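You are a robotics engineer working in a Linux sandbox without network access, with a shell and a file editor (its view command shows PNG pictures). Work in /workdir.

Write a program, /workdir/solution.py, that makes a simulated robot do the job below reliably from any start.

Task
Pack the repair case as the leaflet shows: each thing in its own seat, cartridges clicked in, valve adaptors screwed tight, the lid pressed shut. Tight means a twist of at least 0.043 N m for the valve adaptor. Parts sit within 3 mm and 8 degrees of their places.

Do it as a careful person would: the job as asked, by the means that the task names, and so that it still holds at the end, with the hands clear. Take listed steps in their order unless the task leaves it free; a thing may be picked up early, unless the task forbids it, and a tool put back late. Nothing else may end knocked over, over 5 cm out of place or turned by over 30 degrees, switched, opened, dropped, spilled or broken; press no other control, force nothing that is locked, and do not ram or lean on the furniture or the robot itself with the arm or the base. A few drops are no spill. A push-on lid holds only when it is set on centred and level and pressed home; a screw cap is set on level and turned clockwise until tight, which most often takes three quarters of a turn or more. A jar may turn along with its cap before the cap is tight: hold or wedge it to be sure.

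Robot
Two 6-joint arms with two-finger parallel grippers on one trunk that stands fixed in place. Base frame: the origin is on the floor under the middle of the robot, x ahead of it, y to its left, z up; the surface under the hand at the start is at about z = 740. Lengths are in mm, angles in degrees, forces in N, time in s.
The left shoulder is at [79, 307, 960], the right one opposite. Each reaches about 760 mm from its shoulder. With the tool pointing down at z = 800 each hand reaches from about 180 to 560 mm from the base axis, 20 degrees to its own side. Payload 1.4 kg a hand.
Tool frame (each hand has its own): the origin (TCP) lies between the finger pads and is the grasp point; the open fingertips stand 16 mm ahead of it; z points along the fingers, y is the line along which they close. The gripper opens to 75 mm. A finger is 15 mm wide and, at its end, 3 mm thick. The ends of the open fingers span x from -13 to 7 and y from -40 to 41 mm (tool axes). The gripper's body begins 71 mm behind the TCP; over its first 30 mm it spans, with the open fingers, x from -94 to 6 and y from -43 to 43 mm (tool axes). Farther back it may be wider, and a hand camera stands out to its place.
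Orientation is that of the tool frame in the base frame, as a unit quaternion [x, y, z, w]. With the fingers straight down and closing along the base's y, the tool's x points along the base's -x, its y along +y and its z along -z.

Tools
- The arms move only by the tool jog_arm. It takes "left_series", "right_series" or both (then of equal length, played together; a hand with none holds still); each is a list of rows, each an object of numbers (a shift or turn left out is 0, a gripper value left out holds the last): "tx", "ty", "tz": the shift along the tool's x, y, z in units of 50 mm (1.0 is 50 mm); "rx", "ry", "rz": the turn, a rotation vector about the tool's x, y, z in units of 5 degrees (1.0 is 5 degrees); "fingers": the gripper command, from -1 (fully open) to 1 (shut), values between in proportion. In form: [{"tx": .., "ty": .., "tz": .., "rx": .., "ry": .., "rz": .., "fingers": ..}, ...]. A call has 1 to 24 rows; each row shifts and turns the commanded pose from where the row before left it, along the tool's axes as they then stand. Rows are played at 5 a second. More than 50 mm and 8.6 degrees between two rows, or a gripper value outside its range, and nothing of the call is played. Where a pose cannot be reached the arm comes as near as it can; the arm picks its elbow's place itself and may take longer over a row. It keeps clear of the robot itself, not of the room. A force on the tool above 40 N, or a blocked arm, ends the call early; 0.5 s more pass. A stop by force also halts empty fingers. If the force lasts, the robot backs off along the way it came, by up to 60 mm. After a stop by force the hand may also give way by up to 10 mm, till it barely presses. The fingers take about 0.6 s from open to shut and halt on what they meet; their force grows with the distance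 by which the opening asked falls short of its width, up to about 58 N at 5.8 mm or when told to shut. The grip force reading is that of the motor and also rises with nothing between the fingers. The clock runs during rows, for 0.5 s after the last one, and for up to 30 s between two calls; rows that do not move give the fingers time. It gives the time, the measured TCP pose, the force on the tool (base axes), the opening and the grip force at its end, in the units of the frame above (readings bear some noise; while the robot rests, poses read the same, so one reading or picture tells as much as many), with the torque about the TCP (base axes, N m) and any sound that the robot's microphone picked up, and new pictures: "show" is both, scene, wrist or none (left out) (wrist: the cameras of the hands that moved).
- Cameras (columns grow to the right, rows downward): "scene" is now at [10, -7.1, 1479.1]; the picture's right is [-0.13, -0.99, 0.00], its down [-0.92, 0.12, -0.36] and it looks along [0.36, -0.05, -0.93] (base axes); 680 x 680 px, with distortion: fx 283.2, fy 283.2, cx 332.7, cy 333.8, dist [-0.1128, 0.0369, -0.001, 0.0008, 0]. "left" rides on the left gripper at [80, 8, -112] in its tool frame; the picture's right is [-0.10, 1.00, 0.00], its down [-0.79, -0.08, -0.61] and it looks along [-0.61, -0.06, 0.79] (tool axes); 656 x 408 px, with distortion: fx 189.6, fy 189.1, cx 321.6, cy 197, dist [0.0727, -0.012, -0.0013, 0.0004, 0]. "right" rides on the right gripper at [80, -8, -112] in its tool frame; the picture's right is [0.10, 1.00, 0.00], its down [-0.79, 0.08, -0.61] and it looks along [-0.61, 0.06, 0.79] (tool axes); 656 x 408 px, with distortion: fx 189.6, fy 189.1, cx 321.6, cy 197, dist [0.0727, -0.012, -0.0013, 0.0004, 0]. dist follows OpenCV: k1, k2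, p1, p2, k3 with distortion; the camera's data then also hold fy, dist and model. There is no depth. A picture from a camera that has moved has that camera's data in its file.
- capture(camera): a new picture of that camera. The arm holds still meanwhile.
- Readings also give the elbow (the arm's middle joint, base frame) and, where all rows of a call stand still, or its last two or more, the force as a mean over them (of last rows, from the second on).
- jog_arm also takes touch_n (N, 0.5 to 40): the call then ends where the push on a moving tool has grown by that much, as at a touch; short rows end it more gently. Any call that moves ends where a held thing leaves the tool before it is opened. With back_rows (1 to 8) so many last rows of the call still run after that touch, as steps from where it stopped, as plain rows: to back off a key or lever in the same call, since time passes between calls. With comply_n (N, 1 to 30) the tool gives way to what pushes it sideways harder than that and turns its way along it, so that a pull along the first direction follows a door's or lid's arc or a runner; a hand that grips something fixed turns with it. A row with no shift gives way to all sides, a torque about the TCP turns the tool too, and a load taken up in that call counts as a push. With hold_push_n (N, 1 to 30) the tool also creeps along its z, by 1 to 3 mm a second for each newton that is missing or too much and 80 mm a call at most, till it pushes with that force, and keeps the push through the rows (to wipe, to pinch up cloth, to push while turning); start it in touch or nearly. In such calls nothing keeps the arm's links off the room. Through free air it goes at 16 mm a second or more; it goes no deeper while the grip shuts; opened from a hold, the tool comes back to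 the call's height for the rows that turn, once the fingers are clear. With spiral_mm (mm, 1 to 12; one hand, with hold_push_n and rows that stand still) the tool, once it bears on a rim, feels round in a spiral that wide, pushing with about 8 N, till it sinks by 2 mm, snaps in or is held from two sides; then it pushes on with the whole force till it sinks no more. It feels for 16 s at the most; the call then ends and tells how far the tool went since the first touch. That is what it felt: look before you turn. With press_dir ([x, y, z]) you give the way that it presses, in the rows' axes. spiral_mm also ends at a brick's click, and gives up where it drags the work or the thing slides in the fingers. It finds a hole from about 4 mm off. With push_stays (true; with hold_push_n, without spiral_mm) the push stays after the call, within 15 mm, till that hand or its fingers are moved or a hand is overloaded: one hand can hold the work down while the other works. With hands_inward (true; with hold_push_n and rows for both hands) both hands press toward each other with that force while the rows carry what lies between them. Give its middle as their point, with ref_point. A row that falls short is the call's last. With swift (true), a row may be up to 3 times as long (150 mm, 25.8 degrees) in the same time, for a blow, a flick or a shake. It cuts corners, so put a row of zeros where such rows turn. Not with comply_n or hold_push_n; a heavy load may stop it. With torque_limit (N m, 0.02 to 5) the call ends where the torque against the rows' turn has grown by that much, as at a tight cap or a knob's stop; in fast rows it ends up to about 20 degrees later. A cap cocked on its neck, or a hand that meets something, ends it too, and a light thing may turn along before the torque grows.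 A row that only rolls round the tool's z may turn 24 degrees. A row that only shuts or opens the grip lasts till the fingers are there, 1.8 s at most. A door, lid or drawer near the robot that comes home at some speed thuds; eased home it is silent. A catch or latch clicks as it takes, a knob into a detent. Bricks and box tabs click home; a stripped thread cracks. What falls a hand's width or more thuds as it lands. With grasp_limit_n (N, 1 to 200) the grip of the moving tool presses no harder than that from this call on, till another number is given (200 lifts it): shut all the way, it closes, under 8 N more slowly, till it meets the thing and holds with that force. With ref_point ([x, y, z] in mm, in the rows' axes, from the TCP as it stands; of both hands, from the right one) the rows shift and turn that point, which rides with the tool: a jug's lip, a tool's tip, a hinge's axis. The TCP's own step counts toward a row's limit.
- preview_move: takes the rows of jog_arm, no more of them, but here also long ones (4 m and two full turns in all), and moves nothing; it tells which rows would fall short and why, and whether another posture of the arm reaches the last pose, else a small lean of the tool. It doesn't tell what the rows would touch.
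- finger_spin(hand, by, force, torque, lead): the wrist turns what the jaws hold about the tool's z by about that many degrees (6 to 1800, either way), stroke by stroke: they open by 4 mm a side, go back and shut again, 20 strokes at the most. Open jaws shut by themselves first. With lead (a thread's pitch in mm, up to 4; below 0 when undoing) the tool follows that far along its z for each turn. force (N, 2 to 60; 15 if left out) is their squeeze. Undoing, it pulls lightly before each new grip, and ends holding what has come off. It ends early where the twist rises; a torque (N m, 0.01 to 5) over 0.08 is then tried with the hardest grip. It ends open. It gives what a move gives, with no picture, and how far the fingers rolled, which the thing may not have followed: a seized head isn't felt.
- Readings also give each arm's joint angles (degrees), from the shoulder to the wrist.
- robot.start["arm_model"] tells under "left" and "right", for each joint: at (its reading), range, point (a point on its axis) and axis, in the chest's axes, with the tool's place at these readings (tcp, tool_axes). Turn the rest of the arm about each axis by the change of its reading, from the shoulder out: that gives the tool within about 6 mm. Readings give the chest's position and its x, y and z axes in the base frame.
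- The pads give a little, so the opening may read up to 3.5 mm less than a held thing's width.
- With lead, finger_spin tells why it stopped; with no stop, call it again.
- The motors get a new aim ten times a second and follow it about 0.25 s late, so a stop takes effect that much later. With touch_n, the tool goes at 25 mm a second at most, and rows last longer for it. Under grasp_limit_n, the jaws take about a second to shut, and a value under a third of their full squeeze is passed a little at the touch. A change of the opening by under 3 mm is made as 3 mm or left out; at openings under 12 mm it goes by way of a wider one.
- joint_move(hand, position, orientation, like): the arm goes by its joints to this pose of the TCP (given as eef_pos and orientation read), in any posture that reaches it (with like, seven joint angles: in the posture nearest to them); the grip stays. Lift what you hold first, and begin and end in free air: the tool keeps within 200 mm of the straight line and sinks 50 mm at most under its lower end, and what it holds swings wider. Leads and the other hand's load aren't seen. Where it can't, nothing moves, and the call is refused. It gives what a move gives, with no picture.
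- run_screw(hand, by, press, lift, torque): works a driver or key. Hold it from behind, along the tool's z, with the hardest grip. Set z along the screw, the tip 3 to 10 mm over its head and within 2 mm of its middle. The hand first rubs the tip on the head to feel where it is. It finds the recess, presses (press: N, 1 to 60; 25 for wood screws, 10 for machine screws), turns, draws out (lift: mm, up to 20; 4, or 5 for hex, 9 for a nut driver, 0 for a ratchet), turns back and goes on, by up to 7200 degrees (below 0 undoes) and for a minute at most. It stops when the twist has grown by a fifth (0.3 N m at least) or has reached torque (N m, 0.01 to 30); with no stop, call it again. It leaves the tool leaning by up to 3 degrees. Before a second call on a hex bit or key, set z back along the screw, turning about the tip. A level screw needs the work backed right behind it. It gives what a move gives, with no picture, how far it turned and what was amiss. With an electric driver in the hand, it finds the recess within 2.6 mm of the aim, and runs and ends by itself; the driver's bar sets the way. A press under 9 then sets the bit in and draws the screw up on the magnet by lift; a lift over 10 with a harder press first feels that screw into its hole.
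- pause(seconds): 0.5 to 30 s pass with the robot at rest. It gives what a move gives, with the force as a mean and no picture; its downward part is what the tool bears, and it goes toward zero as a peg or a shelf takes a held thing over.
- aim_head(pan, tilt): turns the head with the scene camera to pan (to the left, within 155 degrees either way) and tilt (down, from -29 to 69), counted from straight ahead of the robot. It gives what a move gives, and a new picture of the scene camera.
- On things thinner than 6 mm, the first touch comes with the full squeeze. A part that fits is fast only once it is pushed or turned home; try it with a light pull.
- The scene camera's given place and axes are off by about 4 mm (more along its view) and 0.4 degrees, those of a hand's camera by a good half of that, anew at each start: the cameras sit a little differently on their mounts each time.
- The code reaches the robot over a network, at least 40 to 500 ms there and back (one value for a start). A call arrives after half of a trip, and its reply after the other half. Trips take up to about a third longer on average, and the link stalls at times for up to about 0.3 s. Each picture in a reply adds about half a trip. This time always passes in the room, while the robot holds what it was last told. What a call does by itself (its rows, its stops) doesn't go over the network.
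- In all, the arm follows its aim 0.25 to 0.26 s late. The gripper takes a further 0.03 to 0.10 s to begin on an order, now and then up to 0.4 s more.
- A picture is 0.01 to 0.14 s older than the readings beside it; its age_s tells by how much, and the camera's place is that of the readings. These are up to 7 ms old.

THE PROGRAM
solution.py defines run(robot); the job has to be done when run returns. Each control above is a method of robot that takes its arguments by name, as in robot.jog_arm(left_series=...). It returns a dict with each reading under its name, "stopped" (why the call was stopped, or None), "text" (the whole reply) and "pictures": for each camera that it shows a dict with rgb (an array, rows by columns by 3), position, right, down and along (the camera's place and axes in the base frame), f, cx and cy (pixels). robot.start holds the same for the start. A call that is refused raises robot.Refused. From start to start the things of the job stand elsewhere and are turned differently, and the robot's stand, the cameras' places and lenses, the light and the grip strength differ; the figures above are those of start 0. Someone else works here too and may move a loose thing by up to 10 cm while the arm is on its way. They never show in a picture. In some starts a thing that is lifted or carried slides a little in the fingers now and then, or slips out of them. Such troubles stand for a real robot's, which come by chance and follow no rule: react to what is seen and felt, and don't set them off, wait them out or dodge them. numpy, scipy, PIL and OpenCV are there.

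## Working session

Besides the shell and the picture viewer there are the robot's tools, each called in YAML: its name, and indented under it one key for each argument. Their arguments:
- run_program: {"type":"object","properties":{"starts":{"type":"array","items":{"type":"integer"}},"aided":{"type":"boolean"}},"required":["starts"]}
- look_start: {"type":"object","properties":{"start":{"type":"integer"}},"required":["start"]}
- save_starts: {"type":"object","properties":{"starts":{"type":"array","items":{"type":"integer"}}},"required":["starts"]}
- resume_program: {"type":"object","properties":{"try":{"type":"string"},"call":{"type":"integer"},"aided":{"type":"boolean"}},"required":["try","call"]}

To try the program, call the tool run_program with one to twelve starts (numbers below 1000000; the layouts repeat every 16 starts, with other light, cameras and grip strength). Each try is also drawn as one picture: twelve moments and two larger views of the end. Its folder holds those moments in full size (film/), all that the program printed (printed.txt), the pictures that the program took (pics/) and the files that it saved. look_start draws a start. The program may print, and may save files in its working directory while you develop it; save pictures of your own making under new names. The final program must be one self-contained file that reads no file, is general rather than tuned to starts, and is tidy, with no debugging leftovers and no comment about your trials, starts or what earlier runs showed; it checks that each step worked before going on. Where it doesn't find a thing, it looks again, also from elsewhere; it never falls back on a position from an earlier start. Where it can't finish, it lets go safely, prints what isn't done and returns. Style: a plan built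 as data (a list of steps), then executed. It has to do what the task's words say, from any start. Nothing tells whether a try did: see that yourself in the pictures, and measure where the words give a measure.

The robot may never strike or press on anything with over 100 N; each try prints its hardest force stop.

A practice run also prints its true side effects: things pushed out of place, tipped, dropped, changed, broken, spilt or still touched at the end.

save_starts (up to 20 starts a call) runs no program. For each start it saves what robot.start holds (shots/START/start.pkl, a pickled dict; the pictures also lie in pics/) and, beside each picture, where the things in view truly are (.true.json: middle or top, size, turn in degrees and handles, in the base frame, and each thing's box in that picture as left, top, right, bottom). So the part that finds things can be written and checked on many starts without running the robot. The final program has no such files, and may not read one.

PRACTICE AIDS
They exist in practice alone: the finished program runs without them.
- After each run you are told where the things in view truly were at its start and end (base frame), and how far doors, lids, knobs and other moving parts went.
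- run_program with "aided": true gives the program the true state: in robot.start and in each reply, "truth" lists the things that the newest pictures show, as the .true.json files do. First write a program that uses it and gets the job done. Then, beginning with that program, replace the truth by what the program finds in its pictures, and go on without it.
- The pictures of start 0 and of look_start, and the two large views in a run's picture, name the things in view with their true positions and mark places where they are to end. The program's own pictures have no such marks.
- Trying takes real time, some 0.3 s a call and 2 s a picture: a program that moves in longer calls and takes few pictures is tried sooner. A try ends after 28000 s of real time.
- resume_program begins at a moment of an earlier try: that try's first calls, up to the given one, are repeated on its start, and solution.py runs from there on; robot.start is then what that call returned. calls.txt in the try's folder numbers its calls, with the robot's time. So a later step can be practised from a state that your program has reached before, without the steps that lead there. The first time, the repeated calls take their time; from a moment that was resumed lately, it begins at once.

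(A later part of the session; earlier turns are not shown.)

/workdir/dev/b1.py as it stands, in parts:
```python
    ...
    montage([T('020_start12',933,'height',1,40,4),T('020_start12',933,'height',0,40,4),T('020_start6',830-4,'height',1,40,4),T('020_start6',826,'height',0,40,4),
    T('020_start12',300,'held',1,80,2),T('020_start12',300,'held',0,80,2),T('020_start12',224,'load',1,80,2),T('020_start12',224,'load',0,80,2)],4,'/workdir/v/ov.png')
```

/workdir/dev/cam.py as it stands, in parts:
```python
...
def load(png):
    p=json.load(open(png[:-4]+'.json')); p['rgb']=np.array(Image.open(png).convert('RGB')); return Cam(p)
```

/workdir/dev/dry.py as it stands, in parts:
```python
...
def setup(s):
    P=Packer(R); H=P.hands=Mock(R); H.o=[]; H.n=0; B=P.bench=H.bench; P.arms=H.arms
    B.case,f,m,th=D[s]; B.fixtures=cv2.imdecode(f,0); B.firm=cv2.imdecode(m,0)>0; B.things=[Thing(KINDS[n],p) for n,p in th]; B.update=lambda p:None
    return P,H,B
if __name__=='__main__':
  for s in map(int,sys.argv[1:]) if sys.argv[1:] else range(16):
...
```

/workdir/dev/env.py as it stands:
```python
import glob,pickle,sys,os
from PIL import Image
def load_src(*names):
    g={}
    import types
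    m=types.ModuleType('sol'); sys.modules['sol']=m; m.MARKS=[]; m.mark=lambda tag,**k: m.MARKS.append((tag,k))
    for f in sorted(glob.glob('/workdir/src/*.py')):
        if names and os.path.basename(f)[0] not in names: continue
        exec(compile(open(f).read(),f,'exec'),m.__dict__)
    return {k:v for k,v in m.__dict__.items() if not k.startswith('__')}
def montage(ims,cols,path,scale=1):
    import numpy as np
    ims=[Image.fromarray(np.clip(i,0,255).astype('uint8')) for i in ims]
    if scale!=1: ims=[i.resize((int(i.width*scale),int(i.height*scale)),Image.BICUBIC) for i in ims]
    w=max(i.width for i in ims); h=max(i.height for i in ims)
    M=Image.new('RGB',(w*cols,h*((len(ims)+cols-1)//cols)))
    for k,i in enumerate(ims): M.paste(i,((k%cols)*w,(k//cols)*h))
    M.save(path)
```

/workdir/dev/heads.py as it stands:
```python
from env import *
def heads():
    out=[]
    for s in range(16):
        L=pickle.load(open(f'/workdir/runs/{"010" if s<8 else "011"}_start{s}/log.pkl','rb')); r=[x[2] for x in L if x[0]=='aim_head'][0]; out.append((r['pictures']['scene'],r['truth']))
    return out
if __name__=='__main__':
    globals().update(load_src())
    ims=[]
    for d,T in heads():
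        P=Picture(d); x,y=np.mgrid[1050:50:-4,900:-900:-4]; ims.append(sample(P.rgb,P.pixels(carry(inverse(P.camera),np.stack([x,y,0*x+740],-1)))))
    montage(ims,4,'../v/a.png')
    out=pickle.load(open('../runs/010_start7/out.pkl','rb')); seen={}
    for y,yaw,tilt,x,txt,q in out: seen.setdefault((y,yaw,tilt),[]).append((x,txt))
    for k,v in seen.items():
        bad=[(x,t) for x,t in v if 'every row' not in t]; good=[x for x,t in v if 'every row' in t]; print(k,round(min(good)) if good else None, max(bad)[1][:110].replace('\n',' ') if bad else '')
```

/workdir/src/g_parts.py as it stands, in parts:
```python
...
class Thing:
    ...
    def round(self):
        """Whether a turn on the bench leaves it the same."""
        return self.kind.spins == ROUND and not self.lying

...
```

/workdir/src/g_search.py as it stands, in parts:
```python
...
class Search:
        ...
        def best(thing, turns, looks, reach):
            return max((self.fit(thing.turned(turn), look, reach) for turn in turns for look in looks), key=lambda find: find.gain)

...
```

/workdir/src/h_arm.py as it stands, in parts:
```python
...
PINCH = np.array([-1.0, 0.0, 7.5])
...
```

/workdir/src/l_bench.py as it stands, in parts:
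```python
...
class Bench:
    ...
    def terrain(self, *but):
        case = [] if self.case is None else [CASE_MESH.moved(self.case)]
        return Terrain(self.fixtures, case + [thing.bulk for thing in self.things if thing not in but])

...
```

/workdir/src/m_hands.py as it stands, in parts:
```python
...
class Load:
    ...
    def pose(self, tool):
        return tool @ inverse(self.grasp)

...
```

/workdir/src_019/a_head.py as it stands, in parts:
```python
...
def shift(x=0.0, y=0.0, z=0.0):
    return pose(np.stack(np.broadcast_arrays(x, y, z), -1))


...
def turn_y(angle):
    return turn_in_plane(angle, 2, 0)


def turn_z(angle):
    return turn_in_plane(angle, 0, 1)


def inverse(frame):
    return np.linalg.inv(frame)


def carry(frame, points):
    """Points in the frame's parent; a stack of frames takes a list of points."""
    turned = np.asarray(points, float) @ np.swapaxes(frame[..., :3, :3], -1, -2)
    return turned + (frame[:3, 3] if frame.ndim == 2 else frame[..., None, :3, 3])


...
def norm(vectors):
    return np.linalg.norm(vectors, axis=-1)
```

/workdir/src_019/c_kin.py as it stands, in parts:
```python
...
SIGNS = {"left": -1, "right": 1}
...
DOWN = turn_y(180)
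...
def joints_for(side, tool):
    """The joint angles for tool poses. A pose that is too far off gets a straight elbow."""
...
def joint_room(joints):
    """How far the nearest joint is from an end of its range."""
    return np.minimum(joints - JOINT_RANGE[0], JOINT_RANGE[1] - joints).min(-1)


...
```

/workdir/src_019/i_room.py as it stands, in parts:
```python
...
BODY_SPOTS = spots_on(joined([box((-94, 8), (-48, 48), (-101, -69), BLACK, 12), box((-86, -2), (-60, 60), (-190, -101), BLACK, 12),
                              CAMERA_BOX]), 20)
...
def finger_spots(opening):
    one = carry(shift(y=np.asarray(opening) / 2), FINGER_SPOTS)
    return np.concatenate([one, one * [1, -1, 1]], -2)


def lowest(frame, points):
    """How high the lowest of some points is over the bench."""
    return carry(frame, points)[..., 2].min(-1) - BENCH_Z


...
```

View /workdir/shots/7/pics/000_scene.png

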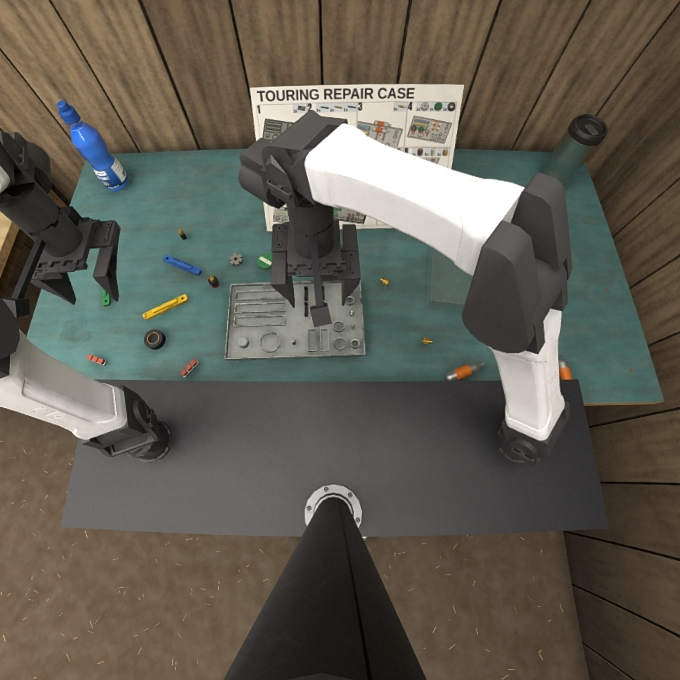

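```bash
cd /workdir/dev; cat > mp.py <<'EOF'
from dry import *
def mapimg(B):
    t=B.terrain().tight; img=np.dstack([np.minimum(t*3.,255),np.minimum(t*1.,255)+60*B.firm,60*B.firm]).clip(0,255).astype('u1')
    img=np.ascontiguousarray(img[250:1750,100:1050].transpose(1,0,2)[::-1,::-1]); return cv2.resize(img,None,fx=.42,fy=.42,interpolation=cv2.INTER_AREA)
if __name__=='__main__':
    T=[]
    for s in map(int,sys.argv[1:]):
        P,H,B=setup(s); im=mapimg(B); cv2.putText(im,str(s),(5,20),0,.6,(255,255,0)); T.append(im)
    montage(T,2,'/workdir/v/ov.png')
EOF
python3 mp.py 7 10 4 2 0 15
```

```text
(no output)
```

View /workdir/v/ov.png

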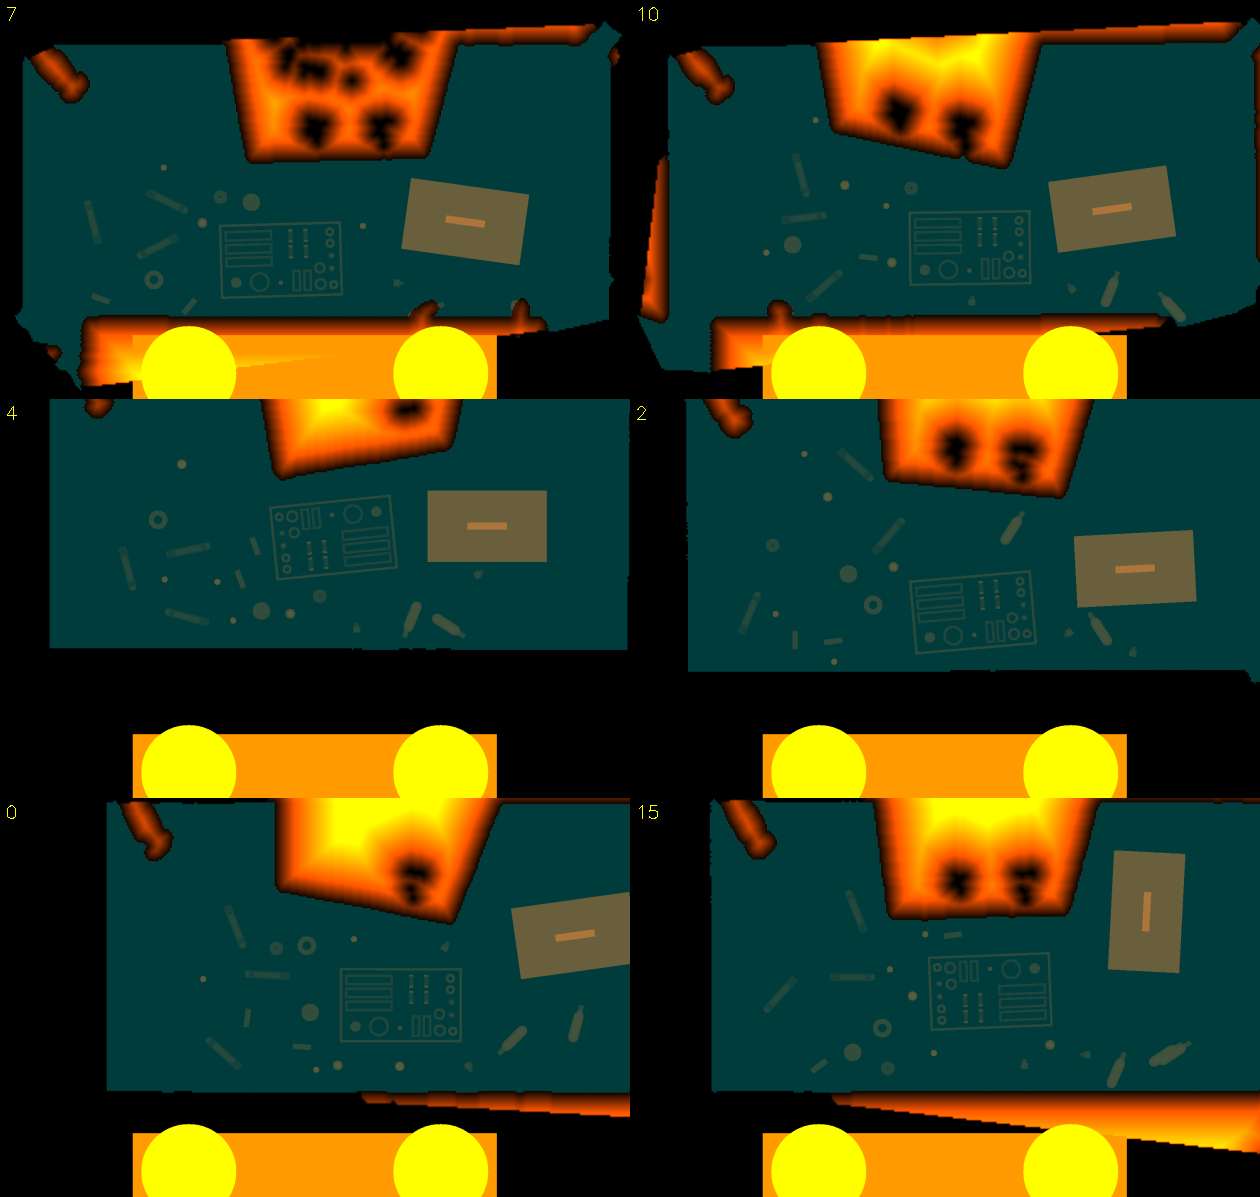

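```bash
cd /workdir/dev; python3 - <<'EOF'
from ov import *
import glob,re
def dist(T):
    p=carry(T,np.vstack([BODY_SPOTS,finger_spots(30)])); d=np.maximum(np.c_[p[:,0]-150,np.abs(p[:,1])-432,p[:,2]-895],0); j=norm(d).argmin(); return norm(d)[j],p[j],carry(inverse(T),p[j])
out=[]
for run in sorted(glob.glob('../runs/01[4-9]*')+glob.glob('../runs/02[01]*')):
    if not os.path.exists(run+'/log.pkl'): continue
    log=pickle.load(open(run+'/log.pkl','rb')); best=None
    for i,(c,k,r) in enumerate(log):
        if not isinstance(r,dict): continue
        for s in SIGNS:
            if s+'_eef_pos' in r and r[s+'_eef_pos'][0]<330 and r[s+'_eef_pos'][2]<900:
                T=pose(r[s+'_eef_pos'],Rotation.from_quat(r[s+'_orientation']).as_matrix()); d=dist(T)
                if 'would meet' in r['text']: print('MEET',run[8:],i,d)
                if best is None or d[0]<best[0]: best=(*d,i)
    if best and best[0]<45: print(run[8:],round(best[0]),*best[1:])
EOF
```

```text
014_start0 10 [ 160.1 -174.   896.1] [ -86.    60.  -145.5] 35
018_start10 37 [ 186.8 -169.6  892.7] [  -2.  -60. -190.] 82
019_start0 38 [187.6  25.9 893.3] [ -86.    60.  -123.3] 1168
019_start2 32 [ 173.2 -167.4  917.2] [ -86.    60.  -145.5] 44
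020_start12 33 [ 175.3 -188.9  915.8] [ -86.    60.  -145.5] 45
020_start3 17 [167.   35.6 896. ] [ 100.    13.2 -125.6] 99
020_start6 38 [187.6 168.  865.4] [ 100.   -22.  -125.6] 305
020_start8 19 [168.9 -44.  884.5] [ 100.    13.2 -125.6] 85
MEET 021_start11 1190 (np.float64(20.705260170949032), array([170.7,  91.4, 881. ]), array([-94. ,  37.3, -69. ]))
021_start11 12 [162.4 172.8 876.4] [ -75.5   60.  -101. ] 850
021_start13 18 [168.3   0.2 896.1] [ -86.    60.  -123.2] 1529
```

```bash
cd /workdir/dev; python3 - <<'EOF'
from ov import *
for tilt in (40,45,50,55,60,65,70,75):
    o=[]
    for roll in (0,20,30,40,50,60,70,80,90,100):
        R=turn_y(-tilt)@DOWN@turn_z(roll); best=0
        T0=R@pose(-PINCH); z=max(17,1-carry(T0,finger_spots(32))[:,2].min())
        for r in range(600,800,2):
            T=shift(60+r,300,740+z)@T0; j=joints_for('left',T)
            if joint_room(j)>3: best=r
        cl=lowest(shift(0,0,740+z)@T0,BODY_SPOTS)
        o.append(f"{best}/{np.degrees(np.arcsin(abs(R[2,1]))):.0f}/{cl:.0f}")
    print(tilt,' '.join(o))
EOF
```

```text
40 660/0/42 662/13/40 664/19/42 668/24/46 672/29/53 676/34/51 682/37/48 686/39/47 692/40/46 698/39/36
45 680/0/29 682/14/28 684/21/30 686/27/35 690/33/42 694/38/45 698/42/42 702/44/40 708/45/39 712/44/28
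50 696/0/17 698/15/15 700/23/18 702/29/24 706/36/31 708/42/38 712/46/35 716/49/33 722/50/32 726/49/20
55 712/0/4 714/16/3 716/24/6 718/32/12 720/39/20 722/45/30 726/50/28 730/54/26 732/55/24 736/54/12
60 726/0/-8 728/17/-10 728/26/-6 730/34/1 732/42/9 734/49/19 736/54/21 740/59/18 742/60/17 744/59/4
65 738/0/-20 738/18/-22 740/27/-18 740/36/-11 742/44/-2 744/52/8 746/58/13 748/63/11 748/65/9 750/63/-4
70 746/0/-32 748/19/-34 748/28/-30 748/37/-23 750/46/-13 750/54/-2 752/62/6 752/68/3 752/70/1 756/68/-8
75 754/0/-46 754/19/-47 754/29/-43 754/38/-34 754/48/-25 754/57/-12 756/65/-2 756/72/-4 756/75/-6 758/72/-12
```

```bash
cd /workdir; ls; wc -l src/*
```

```text
build.sh
dev
pics
runs
shots
solution.py
src
src_019
start0
truths.txt
v
   101 src/a_head.py
    84 src/b_mesh.py
    66 src/c_kin.py
   149 src/d_cam.py
   135 src/e_match.py
    84 src/f_case.py
   160 src/g_parts.py
   175 src/g_search.py
   238 src/h_arm.py
    75 src/i_room.py
    61 src/j_calibrate.py
   114 src/k_grasp.py
   120 src/k_reach.py
   108 src/l_bench.py
   508 src/m_hands.py
   200 src/n_plan.py
  2378 total
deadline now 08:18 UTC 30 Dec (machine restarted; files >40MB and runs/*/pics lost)
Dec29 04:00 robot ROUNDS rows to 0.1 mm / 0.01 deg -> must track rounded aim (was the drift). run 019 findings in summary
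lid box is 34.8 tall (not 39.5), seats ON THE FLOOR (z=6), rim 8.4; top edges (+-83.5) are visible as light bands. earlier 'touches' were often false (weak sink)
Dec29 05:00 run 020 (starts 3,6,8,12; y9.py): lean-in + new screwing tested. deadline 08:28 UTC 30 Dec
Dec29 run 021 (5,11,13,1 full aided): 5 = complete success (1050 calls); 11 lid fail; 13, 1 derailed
```

```bash
cd /workdir; cat src/n_plan.py
```

```text
# ---------------------------------------------------------------- the job

ATTEMPTS = 6
PRESSES = (12, 20, 27, 33, 38)


class Packer:
    """The steps of the job, each of which may be begun again after a trouble."""

    def __init__(self, robot):
        self.hands = Hands(robot)
        self.bench, self.arms = self.hands.bench, self.hands.arms
        self.shunned, self.last_grasp = [], None

    def look_round(self):
        picture = self.hands.head_picture()
        self.bench.survey(picture)
        self.bench.update(picture)
        self.hands.calibrate()
        self.hands.seek(self.bench.missing())

    def bring_case_near(self):
        bench, goal = self.bench, place_for_case(self.bench)
        way = np.vstack([carry(between(bench.case, goal, share), CASE_SPOTS * [1.05, 1.08, 1]) for share in np.linspace(0.2, 1, 5)])
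        mark("goal", change=to_six(inverse(bench.case) @ goal)[[0, 1, 5]], place=goal[:2, 3])
        for _ in range(4):
            if norm(to_six(inverse(bench.case) @ goal) * [1, 1, 1, 1, 1, 2.5]) < 18:
                return
            self.clear(way, None, goal)
            self.hands.drag_case(*plan_drag(self.arms, bench, goal))
        raise Trouble("the case does not come near")

    def clear(self, points, spared, case):
        """Move the things aside that are in the way of some points."""
        for _ in range(12):
            things = [thing for thing in self.bench.in_the_way(points) if thing is not spared]
            if not things:
                return
            moves = [(self.plan(thing, case @ thing.kind.seats[0], kept_free=points), thing) for thing in things]
            move, thing = min(moves, key=lambda each: each[0].cost if each[0] else np.inf)
            if move is None:
                self.draw_near(thing, spared)
            else:
                self.make(move, thing)
        raise Trouble("things stay in the way")

    def plan(self, thing, place, kept_free=(), terrain=None):
        """A thing's next move toward a place, or aside if some points are to be kept free."""
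        bench = self.bench
        terrain = terrain or bench.terrain(thing)
        seating = seating_costs(self.arms, thing.kind, place, Terrain(bench.fixtures, []) if len(kept_free) else terrain)
        spots = bench.free_spots(thing, terrain, place[:3, 3], kept_free)
        return plan_move(self.arms, thing, place, seating, terrain, spots, self.shunned, aside=len(kept_free) > 0)

    def make(self, move, thing):
        """Make a move. Tells whether the thing is now held, ready for its seat."""
        mark("plan", kind=thing.kind.name, cost=move.cost, side=move.arm.side, direct=move.leave is None, tilt=lean_of(move.take @ DOWN))
        self.last_grasp = move.arm, move.take
        taken = self.hands.take(move.arm, thing, move.take, finely=move.leave is None)
        if taken and move.leave is not None:
            self.hands.set_down(move.arm, move.leave, move.rest)
        return move.arm.load is not None

    def draw_near(self, thing, spared=None):
        """Slide a thing that no hand can take toward where one can."""
        pulls = [pull for pull in (plan_pull(arm, self.bench, thing) for arm in self.arms) if pull]
        if not pulls:
            raise Trouble(f"the {thing.kind.name} is out of reach")
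        pull = min(pulls, key=lambda each: each.cost)
        mark("pull", kind=thing.kind.name, cost=pull.cost, side=pull.arm.side, tilt=lean_of(pull.tool @ DOWN), way=pull.way[:2], elbow=pull.arm.solve(pull.tool)[2])
        if spared is None:
            self.clear(pull.sweep(thing), thing, self.bench.case)
        if self.hands.draw_in(pull, thing):
            self.bench.update(self.hands.head_picture())

    def make_way(self, thing, place):
        """Deal with what keeps a thing from its seat: the case's place, its neighbours or its own place."""
        bench = self.bench
        bare = bench.terrain(*bench.loose())
        if np.isinf(seating_costs(self.arms, thing.kind, place, bare)).all():
            return self.bring_case_near()
        move = self.plan(thing, place, terrain=bare)
        points = carry(move.take, np.vstack([BODY_SPOTS, finger_spots(thing.kind.width + 12)])) if move else ()
        if move and any(other is not thing for other in bench.in_the_way(points)):
            return self.clear(points, thing, bench.case)
        return self.draw_near(thing)

    def fetch(self, kind, seat):
        """Get a thing of a kind into a hand, held as its seat asks. Returns the arm."""
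        bench = self.bench
        for _ in range(12):
            if not bench.loose(kind):
                raise Trouble(f"the {kind.name} does not show")
            moves = [(self.plan(thing, bench.case @ seat), thing) for thing in bench.loose(kind)]
            move, thing = min(moves, key=lambda each: each[0].cost if each[0] else 1000 + reaches(each[1].centre).min())
            if move is None:
                self.make_way(thing, bench.case @ seat)
            elif self.make(move, thing):
                return move.arm
        raise Trouble(f"the {kind.name} does not come to hand")

    def packed(self, kind, seat):
        return next((thing for thing in self.bench.things
                     if thing.kind is kind and thing.seat is not None and norm((thing.seat - seat)[:2, 3]) < 1), None)

    def lay(self, name, number, presses=()):
        kind = KINDS[name]
        if not self.packed(kind, kind.seats[number]):
            arm = self.fetch(kind, kind.seats[number])
            self.hands.insert(arm, kind.seats[number], presses)
            self.hands.sight_packed(arm, self.hands.let_go(arm))

    def click_in(self, name, number):
        self.lay(name, number, PRESSES)

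    def screw_on(self, name, number):
        kind, seat = KINDS[name], KINDS[name].seats[number]
        if not self.packed(kind, seat):
            self.hands.insert(self.fetch(kind, seat), seat)
        thing = self.packed(kind, seat)
        self.hands.sight_packed(self.hands.screw_tight(thing), thing)

    def stand_clear(self):
        self.hands.head_picture()

    def let_go_safely(self):
        """Put what a hand holds back where it lay, and open the hands."""
        for arm in self.arms:
            load = arm.load
            if load and load.thing.seat is None and arm.opening > 0.6 * load.opening:
                try:
                    self.hands.set_down(arm, load.origin @ load.grasp, load.origin)
                except Trouble as trouble:
                    print(f"While putting back the {load.thing.kind.name}: {trouble}")
            arm.load = None
            if not arm.parked:
                self.hands.draw_back(arm)

    def recover(self, step):
        """Free the hands, and see anew where things are."""
        self.shunned += [self.last_grasp] * bool(self.last_grasp)
        self.let_go_safely()
        for arm in self.arms:
            arm.local_frames.clear()
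        if step.action is not Packer.look_round:
            picture = self.hands.head_picture()
            self.bench.follow_case(picture)
            self.bench.update(picture)
            self.hands.seek([kind for kind in self.bench.missing()])

    def carry_out(self, step):
        """Do a step, beginning again after each trouble. Tells whether it got done."""
        self.shunned, self.last_grasp = [], None
        mark("begin", kind=step.text)
        for attempt in range(ATTEMPTS):
            try:
                if attempt:
                    self.recover(step)
                step.action(self, *step.arguments)
                return True
            except Trouble as trouble:
                mark("trouble", why=str(trouble))
                print(f"{step.text}: {trouble}")
        return False


@dataclass
class Step:
    text: str
    action: object
    arguments: tuple = ()


def steps_for(verb, action, *names):
    """One step for each seat of the named kinds."""
    return [Step(f"{verb} {name}" + f" {number + 1}" * (len(KINDS[name].seats) > 1), action, (name, number))
            for name in names for number in range(len(KINDS[name].seats))]


PLAN = [
    Step("look round", Packer.look_round),
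    Step("bring the case near", Packer.bring_case_near),
    *steps_for("lay in", Packer.lay, "green lever", "yellow lever", "blue lever"),
    *steps_for("click in", Packer.click_in, "cartridge"),
    *steps_for("lay in", Packer.lay, "spoke key", "patch tin", "rim tape", "brake pad"),
    *steps_for("screw on", Packer.screw_on, "valve adaptor"),
    *steps_for("stand in", Packer.lay, "lamp cell", "inflator head", "chalk", "glue pot"),
    *steps_for("press on", Packer.click_in, "lid"),
    Step("stand clear", Packer.stand_clear),
]


def run(robot):
    packer = Packer(robot)
    for number, step in enumerate(PLAN):
        if not packer.carry_out(step):
            packer.let_go_safely()
            print("Not done: " + ", ".join(left.text for left in PLAN[number:]))
            return
    print("The case is packed and shut.")
```

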